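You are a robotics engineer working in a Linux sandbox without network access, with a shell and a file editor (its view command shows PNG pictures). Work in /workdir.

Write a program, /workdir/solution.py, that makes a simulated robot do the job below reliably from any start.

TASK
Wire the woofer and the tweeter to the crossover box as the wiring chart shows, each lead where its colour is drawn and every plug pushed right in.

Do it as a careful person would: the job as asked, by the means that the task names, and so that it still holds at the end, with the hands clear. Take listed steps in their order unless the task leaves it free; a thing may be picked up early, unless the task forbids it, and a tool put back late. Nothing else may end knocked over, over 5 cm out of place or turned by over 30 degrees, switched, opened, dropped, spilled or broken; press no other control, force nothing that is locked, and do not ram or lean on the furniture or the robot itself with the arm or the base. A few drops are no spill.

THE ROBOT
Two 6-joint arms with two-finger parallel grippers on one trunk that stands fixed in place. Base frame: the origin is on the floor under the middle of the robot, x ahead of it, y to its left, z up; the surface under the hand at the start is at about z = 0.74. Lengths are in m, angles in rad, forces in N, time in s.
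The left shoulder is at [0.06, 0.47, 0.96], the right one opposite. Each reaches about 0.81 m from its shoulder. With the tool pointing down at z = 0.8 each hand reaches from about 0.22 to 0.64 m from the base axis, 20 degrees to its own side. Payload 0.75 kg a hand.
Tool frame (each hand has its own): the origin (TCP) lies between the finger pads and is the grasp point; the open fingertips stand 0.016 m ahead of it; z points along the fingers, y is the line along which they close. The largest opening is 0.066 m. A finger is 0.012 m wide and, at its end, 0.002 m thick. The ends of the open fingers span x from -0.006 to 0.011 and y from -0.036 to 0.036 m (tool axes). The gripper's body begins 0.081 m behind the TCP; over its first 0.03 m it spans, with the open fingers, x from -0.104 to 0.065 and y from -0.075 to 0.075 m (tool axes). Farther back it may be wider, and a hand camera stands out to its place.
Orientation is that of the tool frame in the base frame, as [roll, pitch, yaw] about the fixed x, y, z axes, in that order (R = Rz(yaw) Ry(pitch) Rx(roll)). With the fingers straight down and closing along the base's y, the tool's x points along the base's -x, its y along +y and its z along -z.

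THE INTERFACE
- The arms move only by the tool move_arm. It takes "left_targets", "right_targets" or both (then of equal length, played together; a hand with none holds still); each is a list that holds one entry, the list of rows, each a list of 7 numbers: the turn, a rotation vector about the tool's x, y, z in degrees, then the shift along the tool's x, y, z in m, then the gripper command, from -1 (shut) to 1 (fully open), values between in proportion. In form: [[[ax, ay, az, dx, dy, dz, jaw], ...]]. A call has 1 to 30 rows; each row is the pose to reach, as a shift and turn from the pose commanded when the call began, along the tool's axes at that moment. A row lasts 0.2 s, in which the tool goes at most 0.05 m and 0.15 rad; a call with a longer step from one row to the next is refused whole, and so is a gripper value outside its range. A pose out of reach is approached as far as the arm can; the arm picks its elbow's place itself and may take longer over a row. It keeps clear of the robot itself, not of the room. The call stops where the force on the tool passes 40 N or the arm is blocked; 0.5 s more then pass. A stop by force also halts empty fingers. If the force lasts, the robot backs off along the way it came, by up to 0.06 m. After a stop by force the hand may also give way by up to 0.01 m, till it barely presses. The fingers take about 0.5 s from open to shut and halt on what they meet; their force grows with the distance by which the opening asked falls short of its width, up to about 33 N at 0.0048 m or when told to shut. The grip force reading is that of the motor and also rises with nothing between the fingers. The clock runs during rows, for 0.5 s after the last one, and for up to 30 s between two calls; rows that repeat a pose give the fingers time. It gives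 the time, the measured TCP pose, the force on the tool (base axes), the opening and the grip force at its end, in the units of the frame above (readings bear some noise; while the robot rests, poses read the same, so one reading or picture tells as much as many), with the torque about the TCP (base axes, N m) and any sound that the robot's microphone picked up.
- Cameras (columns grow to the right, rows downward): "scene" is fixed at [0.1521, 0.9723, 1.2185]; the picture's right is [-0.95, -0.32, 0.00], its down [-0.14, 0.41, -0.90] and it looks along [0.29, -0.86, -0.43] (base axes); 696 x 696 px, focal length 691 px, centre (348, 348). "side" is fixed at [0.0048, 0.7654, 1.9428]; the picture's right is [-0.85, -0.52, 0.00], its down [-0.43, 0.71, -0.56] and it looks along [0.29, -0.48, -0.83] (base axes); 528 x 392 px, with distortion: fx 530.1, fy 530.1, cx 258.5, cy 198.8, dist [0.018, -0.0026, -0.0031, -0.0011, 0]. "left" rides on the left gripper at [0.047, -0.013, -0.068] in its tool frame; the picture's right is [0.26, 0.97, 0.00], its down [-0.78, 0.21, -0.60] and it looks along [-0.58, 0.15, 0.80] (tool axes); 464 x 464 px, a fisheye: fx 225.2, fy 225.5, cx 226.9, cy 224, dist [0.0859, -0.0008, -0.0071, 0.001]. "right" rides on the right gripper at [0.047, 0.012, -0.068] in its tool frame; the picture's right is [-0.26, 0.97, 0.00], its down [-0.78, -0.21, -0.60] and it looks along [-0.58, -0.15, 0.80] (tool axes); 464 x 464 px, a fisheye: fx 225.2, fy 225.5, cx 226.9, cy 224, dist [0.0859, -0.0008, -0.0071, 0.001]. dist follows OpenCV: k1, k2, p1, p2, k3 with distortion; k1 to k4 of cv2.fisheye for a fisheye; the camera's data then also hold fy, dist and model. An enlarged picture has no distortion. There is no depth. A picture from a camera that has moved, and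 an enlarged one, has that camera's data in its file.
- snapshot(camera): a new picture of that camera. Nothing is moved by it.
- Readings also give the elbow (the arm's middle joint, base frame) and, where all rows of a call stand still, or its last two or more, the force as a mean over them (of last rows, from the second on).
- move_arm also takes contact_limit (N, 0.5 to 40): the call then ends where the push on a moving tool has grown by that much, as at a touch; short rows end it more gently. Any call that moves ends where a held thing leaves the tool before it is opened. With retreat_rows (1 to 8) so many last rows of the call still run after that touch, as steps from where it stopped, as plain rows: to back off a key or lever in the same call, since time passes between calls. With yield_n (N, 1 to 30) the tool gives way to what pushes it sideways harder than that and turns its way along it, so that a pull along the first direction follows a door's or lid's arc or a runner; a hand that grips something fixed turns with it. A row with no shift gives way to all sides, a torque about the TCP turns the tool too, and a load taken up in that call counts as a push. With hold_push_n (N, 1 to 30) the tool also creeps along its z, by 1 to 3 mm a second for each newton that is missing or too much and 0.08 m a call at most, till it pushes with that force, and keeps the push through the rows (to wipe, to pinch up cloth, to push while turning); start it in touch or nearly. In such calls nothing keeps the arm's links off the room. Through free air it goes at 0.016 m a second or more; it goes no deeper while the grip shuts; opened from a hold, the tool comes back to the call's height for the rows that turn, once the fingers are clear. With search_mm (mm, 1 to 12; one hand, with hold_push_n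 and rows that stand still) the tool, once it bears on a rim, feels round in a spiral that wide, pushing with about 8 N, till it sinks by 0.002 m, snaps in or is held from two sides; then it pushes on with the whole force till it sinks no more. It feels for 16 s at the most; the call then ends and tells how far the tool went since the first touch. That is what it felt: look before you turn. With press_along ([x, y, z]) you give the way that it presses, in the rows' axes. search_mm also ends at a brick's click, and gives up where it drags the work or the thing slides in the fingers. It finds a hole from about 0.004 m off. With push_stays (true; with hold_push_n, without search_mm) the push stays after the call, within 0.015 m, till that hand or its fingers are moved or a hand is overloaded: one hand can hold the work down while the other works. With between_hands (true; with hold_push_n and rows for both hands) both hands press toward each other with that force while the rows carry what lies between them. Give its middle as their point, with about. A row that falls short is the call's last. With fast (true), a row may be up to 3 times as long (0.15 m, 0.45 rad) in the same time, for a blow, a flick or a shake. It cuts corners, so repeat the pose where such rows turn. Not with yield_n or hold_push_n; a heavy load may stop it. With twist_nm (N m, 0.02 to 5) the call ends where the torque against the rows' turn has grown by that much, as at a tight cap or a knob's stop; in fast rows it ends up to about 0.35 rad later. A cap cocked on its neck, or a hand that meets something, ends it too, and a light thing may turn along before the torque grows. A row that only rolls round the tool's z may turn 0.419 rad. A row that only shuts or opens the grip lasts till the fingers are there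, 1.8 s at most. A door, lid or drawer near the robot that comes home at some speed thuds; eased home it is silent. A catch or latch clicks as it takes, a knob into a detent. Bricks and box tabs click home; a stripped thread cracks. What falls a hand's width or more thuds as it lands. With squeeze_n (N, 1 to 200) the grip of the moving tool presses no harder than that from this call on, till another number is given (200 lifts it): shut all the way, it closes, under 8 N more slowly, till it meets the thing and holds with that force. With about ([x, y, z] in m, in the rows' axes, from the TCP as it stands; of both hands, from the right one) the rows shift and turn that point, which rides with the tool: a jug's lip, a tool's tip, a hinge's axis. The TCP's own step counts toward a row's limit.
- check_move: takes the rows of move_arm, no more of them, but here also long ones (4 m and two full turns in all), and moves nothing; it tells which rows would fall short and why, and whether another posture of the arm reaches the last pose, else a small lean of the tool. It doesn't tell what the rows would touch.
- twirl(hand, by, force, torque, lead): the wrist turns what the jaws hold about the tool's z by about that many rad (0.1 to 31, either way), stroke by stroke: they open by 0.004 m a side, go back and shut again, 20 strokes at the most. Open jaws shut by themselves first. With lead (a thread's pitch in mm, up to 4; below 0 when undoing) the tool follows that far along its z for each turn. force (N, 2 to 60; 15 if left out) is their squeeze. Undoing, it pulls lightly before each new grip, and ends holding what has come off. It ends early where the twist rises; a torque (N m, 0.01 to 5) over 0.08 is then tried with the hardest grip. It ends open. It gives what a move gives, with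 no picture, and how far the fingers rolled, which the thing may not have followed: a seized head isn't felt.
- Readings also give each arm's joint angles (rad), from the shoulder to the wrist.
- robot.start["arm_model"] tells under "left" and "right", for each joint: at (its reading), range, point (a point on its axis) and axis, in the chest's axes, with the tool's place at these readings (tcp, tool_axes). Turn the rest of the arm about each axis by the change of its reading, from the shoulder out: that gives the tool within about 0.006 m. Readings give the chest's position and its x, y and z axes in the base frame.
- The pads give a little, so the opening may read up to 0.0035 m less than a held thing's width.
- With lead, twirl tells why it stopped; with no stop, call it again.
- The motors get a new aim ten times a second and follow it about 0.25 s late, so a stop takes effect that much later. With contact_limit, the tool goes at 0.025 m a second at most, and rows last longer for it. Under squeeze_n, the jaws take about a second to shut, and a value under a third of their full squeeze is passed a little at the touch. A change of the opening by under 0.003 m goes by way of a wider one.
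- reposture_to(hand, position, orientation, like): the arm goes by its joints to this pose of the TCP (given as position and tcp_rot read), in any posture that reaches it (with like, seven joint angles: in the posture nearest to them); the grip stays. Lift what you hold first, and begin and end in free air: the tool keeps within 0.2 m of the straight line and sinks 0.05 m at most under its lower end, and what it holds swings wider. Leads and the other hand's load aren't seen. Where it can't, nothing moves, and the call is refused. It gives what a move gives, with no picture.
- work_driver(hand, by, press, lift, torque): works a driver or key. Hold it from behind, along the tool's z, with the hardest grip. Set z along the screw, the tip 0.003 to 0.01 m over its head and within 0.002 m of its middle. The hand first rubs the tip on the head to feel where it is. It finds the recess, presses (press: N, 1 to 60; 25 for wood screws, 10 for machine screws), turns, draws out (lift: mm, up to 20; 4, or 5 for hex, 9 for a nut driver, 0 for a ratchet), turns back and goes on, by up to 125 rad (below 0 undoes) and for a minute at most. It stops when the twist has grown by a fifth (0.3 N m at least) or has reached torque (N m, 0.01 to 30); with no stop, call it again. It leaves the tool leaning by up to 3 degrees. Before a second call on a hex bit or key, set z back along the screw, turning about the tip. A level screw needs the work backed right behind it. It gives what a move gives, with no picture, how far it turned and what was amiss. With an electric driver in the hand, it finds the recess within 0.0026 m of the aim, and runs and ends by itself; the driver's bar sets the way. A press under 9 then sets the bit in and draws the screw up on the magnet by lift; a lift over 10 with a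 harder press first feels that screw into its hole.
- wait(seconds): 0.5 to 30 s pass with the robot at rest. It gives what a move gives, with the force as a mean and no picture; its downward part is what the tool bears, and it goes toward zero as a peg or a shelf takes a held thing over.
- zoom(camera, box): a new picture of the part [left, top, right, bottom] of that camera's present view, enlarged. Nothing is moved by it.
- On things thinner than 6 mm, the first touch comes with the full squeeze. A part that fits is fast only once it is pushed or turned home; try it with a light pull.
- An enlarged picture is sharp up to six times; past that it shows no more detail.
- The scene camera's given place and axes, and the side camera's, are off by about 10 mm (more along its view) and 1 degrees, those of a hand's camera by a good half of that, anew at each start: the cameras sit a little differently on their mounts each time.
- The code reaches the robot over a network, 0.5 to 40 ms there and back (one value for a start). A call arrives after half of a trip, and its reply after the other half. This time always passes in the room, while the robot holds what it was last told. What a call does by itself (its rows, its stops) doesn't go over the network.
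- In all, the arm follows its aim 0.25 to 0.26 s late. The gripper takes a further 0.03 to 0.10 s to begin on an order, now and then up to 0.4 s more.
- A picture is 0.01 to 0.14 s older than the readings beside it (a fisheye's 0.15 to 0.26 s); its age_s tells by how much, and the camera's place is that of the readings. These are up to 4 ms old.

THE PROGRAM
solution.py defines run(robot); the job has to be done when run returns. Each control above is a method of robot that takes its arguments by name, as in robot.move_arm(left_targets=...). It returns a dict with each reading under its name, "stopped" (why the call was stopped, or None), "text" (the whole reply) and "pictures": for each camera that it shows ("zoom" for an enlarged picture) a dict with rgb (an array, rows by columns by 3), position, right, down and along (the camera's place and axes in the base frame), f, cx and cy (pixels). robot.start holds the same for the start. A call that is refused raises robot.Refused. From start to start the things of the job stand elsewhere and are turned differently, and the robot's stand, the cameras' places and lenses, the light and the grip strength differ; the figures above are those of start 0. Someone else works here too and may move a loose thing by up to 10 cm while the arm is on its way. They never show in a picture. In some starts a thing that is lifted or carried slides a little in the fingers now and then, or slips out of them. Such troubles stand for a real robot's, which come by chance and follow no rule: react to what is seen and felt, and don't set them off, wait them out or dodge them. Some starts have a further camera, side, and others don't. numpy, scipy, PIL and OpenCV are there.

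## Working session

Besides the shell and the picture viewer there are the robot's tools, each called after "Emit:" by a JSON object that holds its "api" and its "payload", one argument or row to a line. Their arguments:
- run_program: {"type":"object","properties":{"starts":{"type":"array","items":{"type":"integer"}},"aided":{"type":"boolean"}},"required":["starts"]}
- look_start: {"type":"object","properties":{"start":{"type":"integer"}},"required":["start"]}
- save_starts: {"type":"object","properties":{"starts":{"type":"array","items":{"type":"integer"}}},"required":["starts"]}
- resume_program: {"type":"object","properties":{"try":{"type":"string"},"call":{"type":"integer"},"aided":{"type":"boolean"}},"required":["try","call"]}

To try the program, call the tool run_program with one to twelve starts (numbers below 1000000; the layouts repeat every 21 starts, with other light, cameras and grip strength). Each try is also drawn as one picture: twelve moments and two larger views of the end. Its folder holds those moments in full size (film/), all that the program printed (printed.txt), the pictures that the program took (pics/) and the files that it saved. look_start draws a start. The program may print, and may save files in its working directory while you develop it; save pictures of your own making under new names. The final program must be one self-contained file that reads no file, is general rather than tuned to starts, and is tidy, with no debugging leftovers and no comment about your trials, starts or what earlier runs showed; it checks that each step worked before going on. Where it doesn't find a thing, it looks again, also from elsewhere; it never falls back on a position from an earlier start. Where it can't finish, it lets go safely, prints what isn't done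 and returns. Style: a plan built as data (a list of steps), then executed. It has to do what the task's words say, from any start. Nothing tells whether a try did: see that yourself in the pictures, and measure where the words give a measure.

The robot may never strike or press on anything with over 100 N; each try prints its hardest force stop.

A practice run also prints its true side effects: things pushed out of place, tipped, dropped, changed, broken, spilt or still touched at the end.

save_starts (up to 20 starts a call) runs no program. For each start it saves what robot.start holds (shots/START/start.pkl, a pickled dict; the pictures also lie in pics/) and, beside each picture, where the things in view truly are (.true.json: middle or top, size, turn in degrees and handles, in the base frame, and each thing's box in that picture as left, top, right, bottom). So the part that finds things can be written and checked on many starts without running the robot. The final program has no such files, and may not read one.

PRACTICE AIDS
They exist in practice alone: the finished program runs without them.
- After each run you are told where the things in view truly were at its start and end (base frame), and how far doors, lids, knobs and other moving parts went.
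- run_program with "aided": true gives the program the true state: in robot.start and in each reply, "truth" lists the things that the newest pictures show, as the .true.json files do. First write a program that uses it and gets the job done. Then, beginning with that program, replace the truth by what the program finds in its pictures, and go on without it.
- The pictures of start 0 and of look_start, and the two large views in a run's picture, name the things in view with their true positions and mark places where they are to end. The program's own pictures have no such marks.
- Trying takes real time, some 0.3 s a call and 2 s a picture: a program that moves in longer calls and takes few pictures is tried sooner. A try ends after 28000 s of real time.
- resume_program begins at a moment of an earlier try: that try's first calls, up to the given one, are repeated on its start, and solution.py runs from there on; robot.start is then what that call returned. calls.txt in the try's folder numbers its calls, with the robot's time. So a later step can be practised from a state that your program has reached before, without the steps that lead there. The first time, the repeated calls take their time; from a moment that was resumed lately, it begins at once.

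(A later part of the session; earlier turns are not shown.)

```bash
cd /workdir/dev; for f in a_vision.py b_arm.py c_bench.py d_job.py; do diff -q $f old/030/$f; done; python3 tl.py 030_start267 | cut -c1-170 | grep -v "a look" | grep -v "gap [014567]" | head -90
```

```text
0 t=0 the hand cameras
4 t=8 the boxes
32 t=50 the chart
35 t=59 the leads
49 t=100 the red plug in LOW +
    52 hold left cost 0.23 lean -10 pitch 21 skew 0 op 25 at [427. 166.] 17
    73-88 run->[-2.4 -1.1  0.8] push n=12 end [17.5 -0.1 -0. ] F [-14.   4.   2.] minFx -14 owed 10.1
    93 gap 2  0.95 [ -0.1  -0.1   0.  -11.8   0.2   0.1]
93 t=158 the black plug in woofer -
    95 hold left cost 0.09 lean -0 pitch 16 skew 0 op 25 at [378.  36.] 22
    106 follow  black 0.65 [2.4 4.1 0.2 0.4 0.4 0.5]
    122-137 run->[-1.6 -0.   0.7] push n=12 end [17.9 -0.1 -0.1] F [-14.   1.   2.] minFx -14 owed 10.6
142 t=215 the red plug in woofer +
    150 hold left cost 0.09 lean -0 pitch 16 skew 0 op 25 at [353. 141.] 30
    160 TROUBLE the red plug in woofer +: another lead has got between the fingers with the red plug
    161 lay [315. 120. 791.] -> [441. 210.]
172 t=270 the red plug in woofer +
    174 hold left cost 0.09 lean -0 pitch 16 skew 0 op 25 at [430. 218.] 0
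    193-207 run->[-3.8  0.8 -0.9] push n=11 end [17.4 -0.1 -0. ] F [-12.  -1.   1.] minFx -12 owed 6.3
212 t=317 the black plug in LOW -
    222 hold left cost 0.58 lean -20 pitch 21 skew 0 op 25 at [371.  98.] -76
    230 follow  black 0.68 [ -1.1  -0.9   4.8  -0.9 -10.   -2.3]
    247-262 run->[-0.6  0.5  0.6] push n=12 end [18.3 -0.8 -0.6] F [-16.   5.   3.] minFx -16 owed 11.1
    267 gap 3  0.95 [ 0.2  0.1  0.  -3.7  0.   0.6]
267 t=410 the yellow plug in HIGH +
    270 hold right cost 0.09 lean 0 pitch 16 skew 0 op 25 at [ 440. -109.] -14
    289-303 run->[-1.9  0.5 -0.3] push n=11 end [18.4  0.5 -0. ] F [-15.  -4.   3.] minFx -15 owed 7.2
308 t=464 the blue plug in HIGH -
    310 hold right cost 0.34 lean 0 pitch 16 skew -12 op 25 at [ 424. -345.] 14
    333-346 run->[-1.3 -0.7  0.6] push n=10 end [18.5 -0.1 -0.3] F [-13.  -2.  -0.] minFx -13 owed 5.2
351 t=514 the yellow plug in tweeter -
    353 hold right cost 0.09 lean 0 pitch 16 skew 0 op 25 at [ 422. -186.] -21
    375-389 run->[-1.8  0.8  0.4] push n=11 end [18.5 -0.1 -0.8] F [-17.  -0.   4.] minFx -17 owed 7.2
394 t=563 the blue plug in tweeter +
    402 hold right cost 0.09 lean 0 pitch 16 skew 0 op 25 at [ 402. -296.] -52
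    412 hold  blue 0.51 [ 0.4  0.   0.8  1.9  1.6 -0. ]
    412 TROUBLE the blue plug in tweeter +: another lead has got between the fingers with the blue plug
    413 lay [ 403. -296.  789.] -> [ 445. -266.]
422 t=608 the blue plug in tweeter +
    424 hold right cost 0.09 lean 0 pitch 16 skew 0 op 25 at [ 445. -272.] -26
    428 follow  blue 0.50 [-2.6 -4.1  1.9  1.6 -1.  -3.4]
    428 TROUBLE the blue plug in tweeter +: the blue plug is not where it lay
430 t=622 the blue plug in tweeter +
    432 hold right cost 0.00 lean 0 pitch 3 skew 0 op 25 at [ 441. -273.] -29
    439 follow  blue 0.55 [ 4.3 -2.  -1.5 -3.5 -0.1 -1. ]
    441 follow  blue 0.67 [-1.6  0.3  0.5  0.8 -0.8  0.3]
    443 lay [ 395. -248.  800.] -> [ 445. -218.]
    452 hold right cost 0.09 lean 0 pitch 16 skew 0 op 25 at [ 436. -220.] -19
    472-487 run->[-2.4  0.1  0.6] push n=12 end [18.2 -0.1  0.5] F [-18.  -1.   2.] minFx -18 owed 9.4
    499 gap 2  0.00 [ 0. -0. -0.  0.  0.  0.]
    499 gap 3  0.80 [ 0.   0.4 -0.1 -0.1  0.   0.3]
501 t=720 the red plug in LOW +
    509 hold left cost 3.20 lean 0 pitch 37 skew 0 op 25 at [495. -53.] -64
    515 STOP stopped in row 4 (left hand): the force on the tool passed its limit at 40 N (the readings are from 
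    515 TROUBLE the red plug in LOW +: the left arm stopped in row 4 (left hand): the force on the tool passed its limit at 40 N (the readings are from after the stop
517 t=755 the red plug in LOW +
    519 hold left cost 2.70 lean 0 pitch 37 skew 0 op 25 at [501. -54.] -58
    528 STOP stopped in row 4 (left hand): the force on the tool passed its limit at 40 N (the readings are from 
    528 TROUBLE the red plug in LOW +: the left arm stopped in row 4 (left hand): the force on the tool passed its limit at 40 N (the readings are from after the stop
530 t=774 the red plug in LOW +
    532 hold left cost 0.37 lean 0 pitch 26 skew 0 op 25 at [494. -48.] -55
    546 STOP stopped in row 1 (left hand): the force on the tool passed its limit at 40 N (the readings are from 
    546 TROUBLE the red plug in LOW +: the left arm stopped in row 1 (left hand): the force on the tool passed its limit at 40 N (the readings are from after the stop
    548 lay [482. -34. 745.] -> [423. -64.]
560 t=811 the red plug in LOW +
    569 hold right cost 0.00 lean 0 pitch 3 skew 0 op 25 at [407. -92.] -89
    581 lay [350. -95. 793.] -> [401. -35.]
    593 hold left cost 0.27 lean -10 pitch 21 skew 0 op 25 at [410. -56.] -40
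    614-628 run->[-1.9 -0.9  0.9] push n=11 end [18.  -0.6 -0.3] F [-14.   3.   3.] minFx -14 owed 7.6
    633 gap 2  1.00 [  0.1  -0.1   0.1 -11.3   0.2   0.3]
633 t=917 the black plug in woofer -
633 t=917 the red plug in woofer +
633 t=917 the black plug in LOW -
633 t=917 the yellow plug in HIGH +
633 t=917 the blue plug in HIGH -
633 t=917 the yellow plug in tweeter -
633 t=917 the blue plug in tweeter +
    641 gap 2  0.93 [ -0.1  -0.1   0.  -15.   -0.    0.5]
    641 gap 3  0.93 [-0.3  0.   0.  -2.3  0.  -0.5]
643 t=941 the hands clear
t 945.4
```

```bash
cd /workdir/dev; python3 tl.py 030_start246 0 380 | cut -c1-170 | grep -v "a look" | grep -v "gap [014567]" | head -60
```

```text
0 t=0 the hand cameras
4 t=7 the boxes
33 t=51 the chart
36 t=60 the leads
50 t=110 the red plug in LOW +
    53 hold left cost 0.23 lean -10 pitch 21 skew 0 op 25 at [427. 165.] 16
    78-93 run->[-2.1  0.8 -0.5] push n=12 end [18.3  0.3 -0.1] F [-14.   2.   0.] minFx -14 owed 9.7
    98 gap 2  0.97 [ 0.1  0.1  0.  -9.1  0.2 -0.2]
98 t=170 the black plug in woofer -
    100 hold left cost 0.09 lean -0 pitch 16 skew 0 op 25 at [377.  35.] 21
    118 hold  black 0.70 [ 1.1  0.1  1.  -0.1  4.1 -0.1]
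    130-145 run->[-2.1 -0.   0.4] push n=12 end [17.9  0.3  0.4] F [-19.   2.   3.] minFx -19 owed 10.0
150 t=232 the red plug in woofer +
    154 hold left cost 0.20 lean -0 pitch 16 skew -12 op 25 at [352. 147.] 50
    164 hold  red 0.66 [ 0.9 -0.3 -2.8 -1.7  0.3 -0. ]
    164 TROUBLE the red plug in woofer +: another lead has got between the fingers with the red plug
    165 lay [324. 110. 790.] -> [442. 200.]
176 t=278 the red plug in woofer +
    178 hold left cost 0.09 lean -0 pitch 16 skew 0 op 25 at [424. 192.] 40
    199-213 run->[-2.1 -0.7  0.3] push n=11 end [17.8  0.4  0.2] F [-14.  -0.   0.] minFx -14 owed 7.5
218 t=330 the black plug in LOW -
    228 hold left cost 0.55 lean -20 pitch 26 skew 0 op 25 at [368.  70.] -81
    232 follow  black 0.63 [ 0.4  2.5  0.2 -3.2  1.1 -3.6]
    235 follow  black 0.63 [-0.5  0.1  0.4 -1.9  0.1 -0.1]
    238 TROUBLE the black plug in LOW -: another lead has got between the fingers with the black plug
    239 lay [337.  73. 794.] -> [404. -17.]
    240 tug 9.1 [12.8 -2.3 -7.8]
    247 TROUBLE letting go: a lead pulls at the black plug
247 t=403 the black plug in LOW -
    249 hold left cost 0.55 lean -20 pitch 26 skew 0 op 25 at [356.  51.] -123
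    253 follow  black 0.57 [12.9  8.5  5.2 -0.5  3.5  6.5]
    259 follow  black 0.39 [ 1.3  4.8  2.4  0.2  1.3 29.6]
    259 TROUBLE the black plug in LOW -: the black plug is not where it lay
261 t=437 the black plug in LOW -
    265 hold left cost 0.00 lean 0 pitch 3 skew 0 op 25 at [376.  16.] -65
    274 lay [374.  14. 781.] -> [382.  14.]
    286 hold right cost 0.41 lean 10 pitch 21 skew 12 op 25 at [379.  17.] -28
    307-321 run->[-2.9  0.5  1. ] push n=11 end [18.5  0.4 -0.4] F [-15.  -3.   2.] minFx -15 owed 6.1
    326 gap 3  0.93 [ 0.2  0.   0.   7.7 -0.  -0.2]
326 t=540 the yellow plug in HIGH +
    328 hold right cost 0.09 lean 0 pitch 16 skew 0 op 25 at [ 440. -110.] -14
    347-362 run->[-1.2 -0.1  0.2] push n=12 end [18.3  0.1 -0.2] F [-18.  -4.   3.] minFx -18 owed 10.5
367 t=588 the blue plug in HIGH -
    369 hold right cost 0.33 lean 0 pitch 16 skew -12 op 25 at [ 424. -346.] 14
t 915.2
```

```bash
cd /workdir; ls; ls dev dev/old; wc -l dev/*.py | tail -70; cat dev/final.sh; cat dev/head.txt
```

```text
dev
pics
runs
shots
solution.py
start0
tmp
dev:
a_vision.py
b_arm.py
build.sh
c_bench.py
d_job.py
final.sh
gr.py
head.txt
lay.py
mkstate.py
old
s_state.py
show.py
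t1.py
t10.py
t11.py
t12.py
t13.py
t14.py
t15.py
t16.py
t17.py
t18.py
t19.py
t2.py
t20.py
t21.py
t22.py
t23.py
t24.py
t25.py
t26.py
t27.py
t28.py
t29.py
t3.py
t30.py
t31.py
t32.py
t33.py
t34.py
t35.py
t36.py
t37.py
t38.py
t39.py
t4.py
t40.py
t41.py
t42.py
t43.py
t44.py
t45.py
t46.py
t47.py
t48.py
t49.py
t5.py
t50.py
t6.py
t7.py
t8.py
t9.py
tl.py
tools.py
tr.py
x_exp1.py
x_exp2.py
x_exp3.py
x_exp4.py
x_exp5.py
x_exp6.py
x_exp7.py
z_dev.py

dev/old:
016
018
020
022
026
029
030
a_vision.py
b_arm.py
c_bench.py
d_job.py
   218 dev/b_arm.py
   155 dev/c_bench.py
   694 dev/d_job.py
     9 dev/gr.py
    36 dev/lay.py
    36 dev/mkstate.py
    15 dev/s_state.py
    28 dev/show.py
    20 dev/t1.py
    36 dev/t10.py
    14 dev/t11.py
    17 dev/t12.py
    10 dev/t13.py
    19 dev/t14.py
    22 dev/t15.py
    28 dev/t16.py
    15 dev/t17.py
    11 dev/t18.py
    27 dev/t19.py
    15 dev/t2.py
    25 dev/t20.py
    23 dev/t21.py
    12 dev/t22.py
    16 dev/t23.py
    23 dev/t24.py
    24 dev/t25.py
    22 dev/t26.py
    14 dev/t27.py
    13 dev/t28.py
    42 dev/t29.py
    28 dev/t3.py
    26 dev/t30.py
    16 dev/t31.py
    28 dev/t32.py
    21 dev/t33.py
    26 dev/t34.py
    27 dev/t35.py
    24 dev/t36.py
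    18 dev/t37.py
    21 dev/t38.py
    11 dev/t39.py
    24 dev/t4.py
    13 dev/t40.py
    20 dev/t41.py
    10 dev/t42.py
    23 dev/t43.py
    14 dev/t44.py
    19 dev/t45.py
    23 dev/t46.py
    31 dev/t47.py
    35 dev/t48.py
    26 dev/t49.py
    26 dev/t5.py
    22 dev/t50.py
    23 dev/t6.py
    27 dev/t7.py
    15 dev/t8.py
    20 dev/t9.py
    34 dev/tl.py
    50 dev/tools.py
    15 dev/tr.py
    31 dev/x_exp1.py
    51 dev/x_exp2.py
    40 dev/x_exp3.py
    77 dev/x_exp4.py
    28 dev/x_exp5.py
    31 dev/x_exp6.py
    40 dev/x_exp7.py
    52 dev/z_dev.py
  3239 total
#!/bin/bash
cd /workdir/dev
{ cat head.txt; cat a_vision.py b_arm.py c_bench.py d_job.py | grep -v '#DEV'; } > ../solution.py
python3 -c "import ast;ast.parse(open('../solution.py').read())"
"""Wires the woofer and the tweeter to the crossover box as the wiring chart shows.

The hand cameras find the sockets, the chart and the plugs. Each plug is then taken by its barrel, looked at
in the fingers, pushed into its socket till it snaps home, and looked at again once the hand has let go.
The plan is a list of steps; a step that does not work ends with the hand let go and is tried afresh.

Lengths are in m, angles in rad, forces in N; poses are 4x4 matrices in the base frame unless said otherwise.
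"""
```

```bash
cd /workdir/dev; cat d_job.py
```

```text
# ---------------------------------------------------------------- the job

CLEAR = TABLE + 0.125
NAMES = [box + pole for box in ("woofer", "LOW", "HIGH", "tweeter") for pole in (" +", " -")]
CROSSOVER = (1, 2)
HALF_FRONTS = (0.08, 0.066, 0.066, 0.08)
BOX_TOP = 0.05
LIKELY = 0.58
AIMS = MM * np.array([[0, 0.4], [0, 1.4], [0, 0.4], [0, 2.6], [-1.5, 0.4], [1.5, 0.4], [0, -1.4]])
PATIENCE = 3000


class Job:
    """What is known of the bench, and the things that the robot does there. Sockets count from 0 at the left."""

    def __init__(self, robot):
        self.robot = robot
        self.arms = [Arm(robot, "left"), Arm(robot, "right")]
        self.working = None
        self.hold = None
        self.pairs = []
        self.chart = None
        self.loose = {colour: [] for colour in COLOURS}  # (score, pose) of the plugs on the table, the surest first
        self.missed = []  # where a plug was thought to lie and did not
        self.gaps = {}  # for each socket with a plug in it, how much of the pin shows
        self.fumbles = Counter()
        self.grips_tried = Counter()
        self.presses = Counter()
        self.snags = Counter()
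        self.crossings = Counter()
        self.laid = []  # where plugs have been laid down

    # ------------------------------------------------------------ the bench as known

    @property
    def time(self):
        return max(arm.reply["t"] for arm in self.arms)

    def socket(self, index):
        return self.pairs[index // 2] @ pose((0, SOCKET_SIDE * (1 - 2 * (index % 2)), 0))

    def plugged(self, index):
        """The pose of the plug that sticks in a socket."""
        return self.socket(index) @ pose((-self.gaps[index], 0, 0)) @ SEATED

    def plugged_solids(self):
        return [apply(self.plugged(index), solid * [1.05, 1.3, 1.3]) for index in self.gaps for solid in PLUG_SOLIDS[:2]]

    def is_home(self, index):
        """Whether a plug is right in. One that has been pressed home again gets the benefit of the doubt."""
        return self.gaps.get(index, PIN) < (1.1 if self.presses[index] else 0.65) * MM

    def sticks_out(self, index):
        return index in self.gaps and not self.is_home(index)

    def open_sockets(self, colour):
        return [index for index in range(8) if self.chart[index] == colour and index not in self.gaps]

    def ends(self, colour):
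        """The poses of a lead's plugs, as far as they are known."""
        return ([self.plugged(index) for index in self.gaps if self.chart[index] == colour]
                + [plug for score, plug in self.loose[colour] if score >= LIKELY])

    def on_bench(self, points, margin=2 * MM):
        """Which points lie on the open table, at least so far before the boxes."""
        free = (np.abs(points[:, 1]) < 0.65) & (points[:, 0] > 0.15)
        for pair in self.pairs:
            local = apply(inv(pair), points)
            free &= (local[:, 0] < -margin) | (np.abs(local[:, 1]) > 0.11 + margin)
        return free & (points[:, 0] < max(pair[0, 3] for pair in self.pairs) + 0.06)

    def room(self, points):
        """The least distance from these points to the boxes."""
        gaps = []
        for pair, half in zip(self.pairs, HALF_FRONTS):
            x, y, z = apply(inv(pair), points).T
            gaps.append(np.max([-x, np.abs(y) - half, z - BOX_TOP], 0).min())
        return min(gaps)

    # ------------------------------------------------------------ choosing holds and places

    def socket_holds(self, index):
        """For each arm and pitch, the easiest way to push a plug into a socket; the easier ones of these."""
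        holds = []
        for arm in self.arms:
            for pitch in np.array([16, 21, 26, 31, 37]) * DEG:
                in_hand, choices = plug_in_hand(pitch), []
                for lean in np.array([0, 10, 20, 28]) * DEG * -arm.outward:
                    pushed = self.socket(index) @ pose((15 * MM, 0, 0), (lean, 0, 0)) @ SEATED @ inv(in_hand)
                    strain = max(arm.strain(shifted(pushed, by)) for by in ((0, 0, 0), (-0.03, 0, 0.075)))
                    choices.append(Hold(strain + 1.2 * pitch ** 2 + 2 * lean ** 2, arm, index, in_hand, lean))
                holds.append(easiest(choices))
        return [hold for hold in holds if hold.cost < easiest(holds).cost + 0.9]

    def best_hold(self, plug, holds, skews=(-24, -12, 12, 24)):
        """Of these holds, the easiest when the plug has first to be taken from where it lies."""
        others = [other for colour in COLOURS for other in self.ends(colour) if 1e-6 < apart(other, plug) < 0.1]
        fixed = [self.plugged(index) @ pose((x, 0, 0)) for index in self.gaps for x in (4 * MM, -14 * MM)
                 if apart(self.plugged(index), plug) < 0.15]
        ways = [(0, AJAR, 0), (0, 17 * MM, 0.25)] + [(skew * DEG, AJAR, (skew / 45) ** 2) for skew in skews]
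        choices = []
        for hold in holds:
            for skew, opening, cost in ways:
                choice = replace(hold, skew=skew, opening=opening)
                tool = choice.tool_at(plug)
                points = hand_points(tool, opening)
                choice.cost += cost + 2 * max(0, 1 - min(self.room(points), room_by_plugs(points, fixed)) / (4 * MM)) ** 2
                choice.cost += 0.3 * np.clip(1 - room_by_plugs(points, others) / (3 * MM), 0, 2) ** 2
                if not choices or choice.cost < easiest(choices).cost:
                    choice.cost += 0.7 * max(hold.arm.strain(drawn_up(tool, height)) for height in (0, 0.08)) ** 1.5
                    choices.append(choice)
        return easiest(choices)

    def moving_hold(self, plug, index):
        """A hold on the barrel, the sleeve, the pin or the cable by which to move a plug; each time another one."""
        holds = {}
        for back in np.array([2, 10, 20, -22, 34]) * MM:
            choices = [Hold(pitch ** 2, arm, index, plug_in_hand(pitch, back))
                       for arm in self.arms for pitch in np.array([3, 16, 26, 37]) * DEG]
            holds[back] = self.best_hold(plug, choices, skews=(-24, 24) * int(back == 2 * MM))
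        back = min(holds, key=lambda back: holds[back].cost + 15 * abs(back) + 0.7 * self.grips_tried[index, back])
        self.grips_tried[index, back] += 1
        return holds[back]

    def free_spot(self, hold):
        """A place before the boxes to lay the plug in the hand, clear of the other leads and handy for its socket."""
        colour, here = self.chart[hold.index], (hold.arm.tool @ hold.plug)[:3, 3]
        lines = [lead_line(*self.ends(other)) for other in COLOURS if other != colour and len(self.ends(other)) == 2]
        side = 1 if hold.index == self.chart.index(colour) else -1

        def awkwardness(spot):
            cost = 2 * np.linalg.norm(spot[:2, 3] - here[:2]) + 2 * apart(spot, self.socket(hold.index))
            cost += sum(0.6 * np.exp(-(np.linalg.norm(line - spot[:2, 3], axis=1).min() / 0.025) ** 2) for line in lines)
            cost += sum(0.3 * np.exp(-(apart(spot, tried) / 0.04) ** 2) for tried in self.laid)
            for twin in self.ends(colour):
                cost += 30 * (max(0, apart(spot, twin) - 0.25) + max(0, 0.04 - side * (spot[1, 3] - twin[1, 3])))
            return cost + hold.arm.strain(shifted(spot @ inv(hold.taken), (0, 0, 0.06)))

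        places = grid(self.socket(hold.index)[0, 3] + np.arange(-8, 0) * 0.022, here[1] + span(0.18, 0.03), [TABLE + HALF_WIDTH])
        places = places[self.on_bench(places, 0.065) & ~self.on_bench(places, 0.125)]
        spots = sorted((level(place, yaw) for place in places for yaw in span(20 * DEG, 20 * DEG)), key=awkwardness)[:40]
        if not spots:
            return lying(hold.arm.tool @ hold.taken)
        holds = self.socket_holds(hold.index)
        return min(spots, key=lambda spot: awkwardness(spot) + self.best_hold(spot, holds, skews=()).cost)

    # ------------------------------------------------------------ getting about

    def park(self, arm):
        arm.travel(hand_pose((0.32, 0.44 * arm.outward, 0.97), pitch=10 * DEG), CLEAR + 0.03, FULL_OPENING)

    def use(self, arm):
        """Makes room for this arm."""
        if self.working not in (None, arm):
            self.park(self.working)
        self.working = arm
        return arm

    def clear_hands(self):
        if self.working:
            self.park(self.working)
        self.working = None

    def let_go(self):
        """After a trouble: leaves the plug in its socket or lays it down, and lifts the open hand."""
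        arm, hold = self.working, self.hold
        if arm is None:
            return
        try:
            if hold:
                arm.grip(0)
                if arm.opening > 2 * MM and not (hold.index in self.gaps and self.tip()[0] > 7 * MM):
                    self.gaps.pop(hold.index, None)
                    self.lay_down()
        finally:
            self.hold = None
            arm.grip(max(AJAR, arm.opening))
            arm.go(shifted(arm.tool, (-0.008, 0, max(0.01, CLEAR - arm.tool[2, 3]))), pace=0.02)

    # ------------------------------------------------------------ looking round

    def calibrate_cameras(self):
        for arm in self.arms:
            self.park(arm)
            for turn in (25, -50, 0):
                picture = self.robot.snapshot(camera=arm.side)["pictures"][arm.side]
                mount = calibrate_mount(picture, arm.mount, arm.opening)
                if mount is not None:
                    arm.mount = mount
                    break
                arm.go(arm.tool @ pose(turn=(0, 0, turn * DEG)))
            else:
                raise Trouble(f"the {arm.side} camera does not show its fingers")

    def find_boxes(self):
        sightings = []
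        for x, places in ((0.36, (0.29, 0.07)), (0.33, (0.4, 0.17))):
            for arm in self.arms:
                for y in np.multiply(places, arm.outward):
                    self.use(arm).travel(hand_pose((x, y, 0.88), pitch=42 * DEG), CLEAR, FULL_OPENING)
                    for side in (0.075, -0.075):
                        view = arm.look(np.array([0.52, y + side, TABLE + SOCKET_HEIGHT]), 0.26)
                        sightings += [Sighting(arm, fit) for fit in find_pairs(view)]
            if len(group_sightings(sightings)) == 4:
                break
        else:
            raise Trouble("the four pairs of sockets are not all in sight")
        self.pairs = calibrate(self.arms, sightings)
        for arm in self.arms[::-1]:
            for pair in self.pairs[::-arm.outward]:
                spot = pair @ hand_pose((-0.085, 0, 0.05), pitch=22 * DEG)
                if arm.strain(spot) < 1:
                    self.use(arm).travel(spot, CLEAR)
                    sightings += [Sighting(arm, fit) for fit in find_pairs(arm.look(pair[:3, 3] - (0, 0, 0.01), 0.14))]
        self.pairs = calibrate(self.arms, sightings)
        note("pairs", pairs=self.pairs, n=len(sightings), offsets=[a.offsets for a in self.arms])  #DEV
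        if len(self.pairs) != 4 or abs(apart(*self.pairs[1:3]) - 0.128) > 0.012:
            raise Trouble("the sockets seen are not those of a crossover between two speakers")

    def read_wiring(self):
        crossover = upright((self.pairs[1] + self.pairs[2]) / 2)
        for arm in sorted(self.arms, key=lambda arm: -arm.outward * crossover[1, 3]):
            for back, yaw in ((0.14, 0), (0.2, 8), (0.2, -8)):
                spot = crossover @ hand_pose((-back, -0.02 * arm.outward, 0.14), (yaw - 5 * arm.outward) * DEG, 35 * DEG)
                self.use(arm).travel(spot, CLEAR, FULL_OPENING)
                self.chart = read_chart(arm.look(apply(crossover, (0.25, 0, 0.13)), 0.48), crossover)
                if self.chart:
                    return
        raise Trouble("the wiring chart could not be read")

    def doubt(self, colour, plug):
        """What speaks against a plug there: it was missed there before, or would lie in a box, far aside or off its lead."""
        aside = plug[0, 3] < 0.22 or not self.pairs[3][1, 3] - 0.15 < plug[1, 3] < self.pairs[0][1, 3] + 0.15
        in_box = self.room(plug[None, :3, 3]) < 3.5 * MM
        too_far = any(apart(plug, self.plugged(index)) > CABLE_LENGTH + 0.06 for index in self.gaps if self.chart[index] == colour)
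        return 0.1 * sum(apart(plug, spot) < 0.02 for spot in self.missed) + 0.2 * (aside or in_box) + too_far

    def note_plugs(self, view, colours):
        """Adds what a view shows to the loose plugs."""
        view.hidden += hull_mask(view, self.plugged_solids(), 1)
        found = find_plugs(view, colours, self.on_bench)
        note("plugs", found=[(c, s, f.pose, f.share) for c, s, f in found], fits=[(f.pose, f.points, f.good, f.seen) for _, _, f in found])  #DEV
        for colour in colours:
            fresh = [(score - self.doubt(colour, fit.pose), lying(fit.pose)) for seen, score, fit in found if seen == colour]
            kept = []
            for score, plug in sorted(fresh + self.loose[colour], key=lambda entry: -entry[0]):
                if score > 0.45 and all(np.linalg.norm(apply(inv(other), plug[:3, 3]) / (3, 1, 1)) > 0.011 for _, other in kept):
                    kept.append((score, plug))
            self.loose[colour] = kept[:len(self.open_sockets(colour))]

    def find_leads(self, colours=tuple(COLOURS), near=0.5):
        """Looks the table over, beginning near that y, till the loose plugs of these colours are found."""

        def lacking(sure):
            return [c for c in colours if sum(score > sure for score, _ in self.loose[c]) < len(self.open_sockets(c))]

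        self.loose.update({colour: [] for colour in colours})
        for x, pitch, places in ((0.31, 12, (0.06, 0.24, 0.42)), (0.38, 20, (0.0, 0.15, 0.33)), (0.27, 2, (0.13, 0.33, 0.53))):
            for y in sorted(set(places) | set(np.negative(places)), key=lambda y: abs(y - near)):
                arm = self.use(self.arms[int(y < 0)])
                arm.travel(hand_pose((x, y, 0.92), pitch=pitch * DEG), CLEAR, FULL_OPENING)
                self.note_plugs(arm.look(), lacking(0.8))
                if not lacking(0.65):
                    break
            note("loose", loose=self.loose)  #DEV
            if not lacking(LIKELY):
                return
        if lacking(0):
            self.missed.clear()
            raise Trouble(f"not all {' and '.join(lacking(0))} plugs are in sight")

    def plug_for(self, index):
        """Where the plug for a socket lies: of a lead's two, the left one goes to the left socket."""
        colour = self.chart[index]
        if len(self.loose[colour]) < len(self.open_sockets(colour)):
            self.find_leads([colour], self.socket(index)[1, 3])
        return sorted((plug for _, plug in self.loose[colour]), key=lambda T: -T[1, 3])[self.open_sockets(colour).index(index)]

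    def seek_pair(self, view, own, reach):
        """The pose in a view of the pair with this number, within reach of where it was; None if it does not show."""
        pair, near, view = self.pairs[own], reach < 0.01, copy(view)
< truncated lines 284-411 >
...    length = min(length, max(0, slack - 0.03) / 1.6)
        return -length * (plug[:3, 0] if plug[0, 0] > 0.5 else np.eye(3)[0])

    def grasp(self, plug, hold):
        """Takes a plug off the table. The fingers come down shut, so that no other lead gets between them."""
        arm, colour = self.use(hold.arm), self.chart[hold.index]
        note("hold", index=hold.index, cost=hold.cost, side=hold.arm.side, plug=hold.plug, lean=hold.lean, skew=hold.skew, opening=hold.opening, at=plug)  #DEV
        if hold.cost > 4:
            raise Trouble(f"no hand can take the {colour} plug as it lies")
        arm.travel(drawn_up(hold.tool_at(plug), 0.07), CLEAR, 2 * MM)
        arm.go(drawn_up(hold.tool_at(plug), 0.019), pace=0.015, rest=1)
        arm.grip(hold.opening)
        seen, view = self.follow_plug(arm, colour, plug, 8 * MM)
        arm.go(drawn_up(hold.tool_at(lying(seen)), 0.014), rest=2 * (hold.opening < AJAR))
        for _ in range(4):
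            tool, sag = hold.tool_at(lying(seen)), arm.sag
            if abs(yaw_of(inv(plug) @ seen)) > 12 * DEG and self.room(hand_points(tool, hold.opening)) < 0:
                raise Trouble(f"the {colour} plug has been turned")
            arm.go(tool, pace=0.007, free=False)
            landed = arm.force[2] > 6
            if landed:
                arm.relax(sag)
            seen, view = self.follow_plug(arm, colour, seen, 4 * MM)
            miss = (inv(lying(seen)) @ arm.tool @ hold.taken)[:3, 3]
            if np.all(np.abs(miss) < MM * np.array([2.5, 2.5, 3.5 if landed else 1.8])):
                break
        if np.abs(miss).max() > 5 * MM:
            raise Trouble(f"the fingers do not get round the {colour} plug")
        self.hold, hold.plug = hold, squared_up(inv(arm.tool) @ seen)
        arm.grip(0)
        if arm.opening < 2 * MM:
            raise Trouble(f"the fingers have missed the {colour} plug")
        self.loose[colour] = [entry for entry in self.loose[colour] if entry[1] is not plug]
        back = self.way_back(view, lying(seen), hold.index)
        note("back", back=back)  #DEV
        arm.go(*(shifted(arm.tool, share * back + (0, 0, up)) for share, up in ((0.12, 0.004), (0.85, 0.008), (1, 0.045))), pace=0.012)

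    def put_down(self, spot):
        arm, colour = self.hold.arm, self.chart[self.hold.index]
        tool = spot @ inv(self.hold.taken)
        arm.go(shifted(tool, (0, 0, 0.03)), rest=1)
        arm.go(shifted(tool, (0, 0, 2 * MM)), pace=0.008, rest=0)
        self.hold = None
        self.loose[colour] = (self.loose[colour] + [(LIKELY, spot)])[:len(self.open_sockets(colour))]
        arm.grip(AJAR)
        arm.go(drawn_up(arm.tool, 0.05), pace=0.015, rest=0)

    def carry(self, goal, height):
        """Carries the plug in the hand a little at a time. If a lead pulls at it, goes back and puts it down."""
        hold, arm, path = self.hold, self.hold.arm, [self.hold.arm.tool]
        for corner in arm.route(goal, height):
            if not np.allclose(corner, path[-1]):
                path += between(path[-1], corner, 0.04, 0.5)
        for count, tool in enumerate(path[1:]):
            arm.go(tool, rest=0, free=False)
            note("tug", tug=arm.tug, force=arm.force)  #DEV
            if arm.tug > 6.5 + 4 * self.snags[hold.index]:
                self.snags[hold.index] += 1
                passed = [T for T in path[:count] if self.on_bench((T @ hold.taken)[None, :3, 3], 0.06)]
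                slack = (path[:1] + passed)[-1]
                arm.go(slack, free=False)
                self.put_down(lying(slack @ hold.taken))
                raise Trouble(f"a lead pulls at the {self.chart[hold.index]} plug")

    def lay_down(self):
        """Lays the plug in the hand at a free place."""
        hold, arm = self.hold, self.hold.arm
        if self.tip()[0] > -0.03:
            arm.go(arm.tool @ pose(-0.035 * hold.plug[:3, 0]), pace=0.012, rest=0)
        spot = self.free_spot(hold)
        note("lay", spot=spot, at=arm.tool @ hold.plug)  #DEV
        self.laid.append(spot)
        self.carry(spot @ inv(hold.taken), TABLE + 0.085)
        self.put_down(spot)

    def check_hold(self):
        """Sees that the plug is in the hand, and how it sits there."""
        arm, colour = self.hold.arm, self.chart[self.hold.index]
        if not 9 * MM < arm.opening < 14.5 * MM:
            raise Trouble(f"the fingers are {arm.opening / MM:.0f} mm apart, which is not the width of a plug")
        guess = arm.tool @ squared_up(self.hold.plug)
        view = arm.look(apply(guess, (3 * MM, 0, 0)), 0.07)
        fit = fit_plug(view, colour, guess, [1.5 * MM, 0.3 * MM, 0.7 * MM, 2 * DEG, 1.5 * DEG, 0.7 * DEG])
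        if fit.share < 0.75 or abs(fit.change[4]) > 2.5 * DEG:
            fit = track_plug(view, colour, guess, grid(span(8 * MM, MM), [0], span(3 * MM, MM)),
                             grid([0], span(25 * DEG, 5 * DEG), [0]), [4 * MM, 0.3 * MM, 1.5 * MM, 2 * DEG, 8 * DEG, 0.7 * DEG])
        note("fit", what="hold", fits=[(fit.pose, fit.points, fit.good, fit.seen)], held=inv(arm.tool) @ fit.pose, share=fit.share, cov=fit.covariance, change=fit.change, pose=fit.pose, colour=colour)  #DEV
        if fit.share < 0.5:
            raise Trouble(f"the {colour} plug does not show between the fingers as it should")
        if unit(fit.pose[:3, 3] - view.place[:3, 3]) @ fit.pose[:3, 0] > np.cos(18 * DEG):
            raise Trouble(f"the {colour} plug sits too steeply in the fingers")
        self.hold.plug = inv(arm.tool) @ fit.pose
        if self.crossings[self.hold.index] < 3 and covered_share(view, colour, fit.pose) > 0.33:
            self.crossings[self.hold.index] += 1
            self.fumbles[self.hold.index] = 0
            raise Trouble(f"another lead has got between the fingers with the {colour} plug")

    def take(self, index):
        """Takes the plug for a socket. One that lies badly, or has just been fumbled, is first moved to a better place."""
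        plug, holds = self.come_over(index), self.socket_holds(index)
        self.fumbles[index] += 1
        for moves in range(2):
            fumbled = moves == 0 and self.fumbles[index] % 2 == 0
            if fumbled or self.best_hold(plug, holds).cost > easiest(holds).cost + 1.5 + moves:
                self.grasp(plug, self.moving_hold(plug, index))
                self.lay_down()
                plug = self.come_over(index)
        self.grasp(plug, self.best_hold(plug, holds))
        self.check_hold()
        if abs((inv(self.hold.taken) @ self.hold.plug)[0, 3]) > 7 * MM:
            raise Trouble(f"the fingers hold the {self.chart[index]} plug too near an end")
        self.fumbles[index] = 0

    # ------------------------------------------------------------ plugging in

    def tool_for(self, *tip):
        """The tool's pose that has the pin along the socket's axis, with its tip there in the socket's frame."""
        return self.socket(self.hold.index) @ pose(tip - TIP, (self.hold.lean, 0, 0)) @ inv(self.hold.plug)

    def tip(self):
        return apply(inv(self.socket(self.hold.index)) @ self.hold.arm.tool @ self.hold.plug, TIP)

    def finger_room(self, tool):
        return self.room(hand_points(tool, 2 * HALF_WIDTH))

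    def run_up(self, depths, aim):
        """Steps along the axis through free air; gives the force that the joints' friction shows meanwhile."""
        arm, forces = self.hold.arm, []
        for depth in depths:
            arm.go(self.tool_for(depth, *aim), pace=0.006, gain=0.7)
            note("step", what="run", tip=self.tip(), force=arm.force)  #DEV
            forces.append(arm.force)
        return np.mean(forces[-3:], 0)

    def push(self, aim, drag):
        """Pushes the plug in step by step till it has snapped home, giving way sideways once the pin is in.

        Gives how much of the pin is thought to show then, or None if the pin has met the socket's rim.
        """
        arm, axes = self.hold.arm, self.socket(self.hold.index)[:3, :3]
        sag, heading = arm.sag, arm.heading
        tip, load, owed, since_snap = self.tip(), np.zeros(3), 0, 0
        try:
            for _ in range(30):
                entered = tip[0] > 4 * MM
                if entered and np.all(arm.heading[:3] == heading[:3]):
                    arm.give_way(axes @ (np.clip(load, -5, 5) * (0, 0.9, 1.3)))
                arm.go(self.tool_for(tip[0] + 2.5 * MM, *(tip[1:] if entered else aim)), pace=0.006, gain=0.8, free=False)
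                gained, tip = self.tip()[0] - tip[0], self.tip()
                load = axes.T @ (arm.force - drag)
                owed += 2.5 * MM - gained
                since_snap += since_snap > 0 or "snap" in (arm.reply.get("heard") or "")
                note("step", what="push", tip=tip, force=load, owed=owed)  #DEV
                if since_snap > 3 or (since_snap > 1 and load[0] < -12):
                    break
                if since_snap == 0 and tip[0] < 7 * MM and owed > (5.5 if tip[0] < 3.2 * MM else 10) * MM:
                    return None
                too_hard = load[0] < -26 or (tip[0] > PIN and np.linalg.norm(arm.force) > 30)
                if too_hard or (since_snap == 0 and tip[0] > PIN + 7 * MM) or self.finger_room(arm.tool) < 0:
                    break
            return 0 if since_snap else max(2 * MM, PIN - tip[0])
        finally:
            arm.relax(sag)

    def put_in(self):
        arm, index = self.hold.arm, self.hold.index
        self.carry(self.tool_for(-0.035, 0, 0.075), CLEAR)
        for aim in AIMS:
            arm.go(self.tool_for(-0.022, 0, 0.075), self.tool_for(0.002, 0, 0.075))
            self.sight_pair(arm, index)
            arm.go(self.tool_for(-0.024, 0, 0.065), self.tool_for(-0.03, *aim), self.tool_for(-0.02, *aim), pace=0.02)
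            self.check_hold()
            half_in = self.tool_for(PIN / 2, 0, 0)
            if self.finger_room(half_in) < 2 * MM or arm.strain(half_in) > self.hold.cost + 1:
                raise Trouble(f"the {self.chart[index]} plug has slid too far in the fingers")
            drag = self.run_up(MM * np.array([-14, -9, -5, -2]), aim)
            self.gaps[index] = PIN / 2
            gap = self.push(aim, drag)
            if gap is not None:
                return self.leave(gap)
            arm.go(self.tool_for(-0.02, *self.tip()[1:]), pace=0.008, rest=0)
            del self.gaps[index]
        raise Trouble(f"the {self.chart[index]} plug does not find the socket {NAMES[index]}")

    def leave(self, gap):
        """Lets go of a plug in its socket, and looks how far it is in."""
        arm, index = self.hold.arm, self.hold.index
        self.hold, self.gaps[index] = None, gap
        arm.grip(AJAR)
        arm.go(shifted(arm.tool, (-0.004, 0, 0.025)), pace=0.015, rest=0)
        arm.go(shifted(arm.tool, (-0.002, 0, 0.035)), opening=FULL_OPENING, rest=3)
        self.measure_gap(self.sight_pair(arm, index), index)

    def take_in_socket(self, index):
        """Takes hold of a plug that sticks in its socket; gives the force that the joints' friction shows."""
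        hold, depth = easiest(self.socket_holds(index)), PIN - self.gaps[index]
        arm, self.hold = self.use(hold.arm), hold
        arm.travel(self.tool_for(depth - 0.012, 0, 0.03), CLEAR - 0.02, AJAR, rest=1)
        arm.go(self.tool_for(depth - 0.012, 0, 0), pace=0.01, rest=0)
        drag = self.run_up(depth + MM * np.array([-7, -3, 0]), (0, 0))
        hold.plug = hold.plug @ pose((depth - self.tip()[0], 0, 0))
        arm.grip(0)
        return drag

    def press_home(self, index):
        self.presses[index] += 1
        gap = self.push((0, 0), self.take_in_socket(index))
        self.leave(self.gaps[index] if gap is None else gap)

    def pull_out(self, index):
        """Draws a plug that will not go right in out again, and lays it down."""
        self.presses[index] = 0
        self.take_in_socket(index)
        self.hold.arm.go(self.tool_for(-0.02, 0, 0), pace=0.004)
        self.check_hold()
        del self.gaps[index]
        self.lay_down()

    # ------------------------------------------------------------ the steps

    def connect(self, index):
        """Sees to it that the plug which the chart shows at a socket is right in."""
        if self.sticks_out(index):
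            self.inspect(index)
        if self.gaps.get(index, 0) > 2 * MM and self.presses[index] >= 4:
            self.pull_out(index)
        if index not in self.gaps:
            self.take(index)
            self.put_in()
        for _ in range(2):
            if self.sticks_out(index):
                self.press_home(index)
        if not self.is_home(index):
            raise Trouble(f"the {self.chart[index]} plug is not right in the socket {NAMES[index]}")

    def wiring_steps(self):
        lies = [self.plug_for(index) for index in range(8)]
        goals = [self.socket(index) @ SEATED for index in range(8)]
        return [Step(f"the {self.chart[index]} plug in {NAMES[index]}", self.connect, (index,))
                for index in wiring_order(self.chart, lies, goals)]


# ---------------------------------------------------------------- the plan

Step = namedtuple("Step", "name action arguments", defaults=[()])


def execute(job, plan, tries):
    """Runs the steps, each up to so many times; gives those that did not work."""
    failed, troubles = [], (Trouble, job.robot.Refused, ValueError, cv2.error)
    for step in plan:
        for _ in range(tries if job.time < PATIENCE else 1):
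            try:
                note("step", what="begin", name=step.name)  #DEV
                step.action(*step.arguments)
                break
            except troubles as trouble:
                print(f"{step.name}: {trouble}")
                note("trouble", text=f"{step.name}: {trouble}")  #DEV
                try:
                    job.let_go()
                except troubles as trouble:
                    print(f"letting go: {trouble}")
                    note("trouble", text=f"letting go: {trouble}")  #DEV
        else:
            failed.append(step)
    return failed


def run(robot):
    job = Job(robot)
    survey = [Step("the hand cameras", job.calibrate_cameras), Step("the boxes", job.find_boxes),
              Step("the chart", job.read_wiring), Step("the leads", job.find_leads)]
    if not any(execute(job, [step], 3) for step in survey):
        wiring = job.wiring_steps()
        checks = [Step(f"a look at {NAMES[index][:-2]}", job.inspect, (index, index + 1)) for index in (6, 4, 2, 0)]
        for _ in range(3):
            execute(job, wiring, 4)
            execute(job, checks, 2)
            if all(map(job.is_home, range(8))) or job.time > PATIENCE:
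                break
    execute(job, [Step("the hands clear", job.clear_hands)], 2)
    undone = [NAMES[index] for index in range(8) if not job.is_home(index)]
    print("Not done: the plugs for " + ", ".join(undone) if undone else "All eight plugs are right in.")
```

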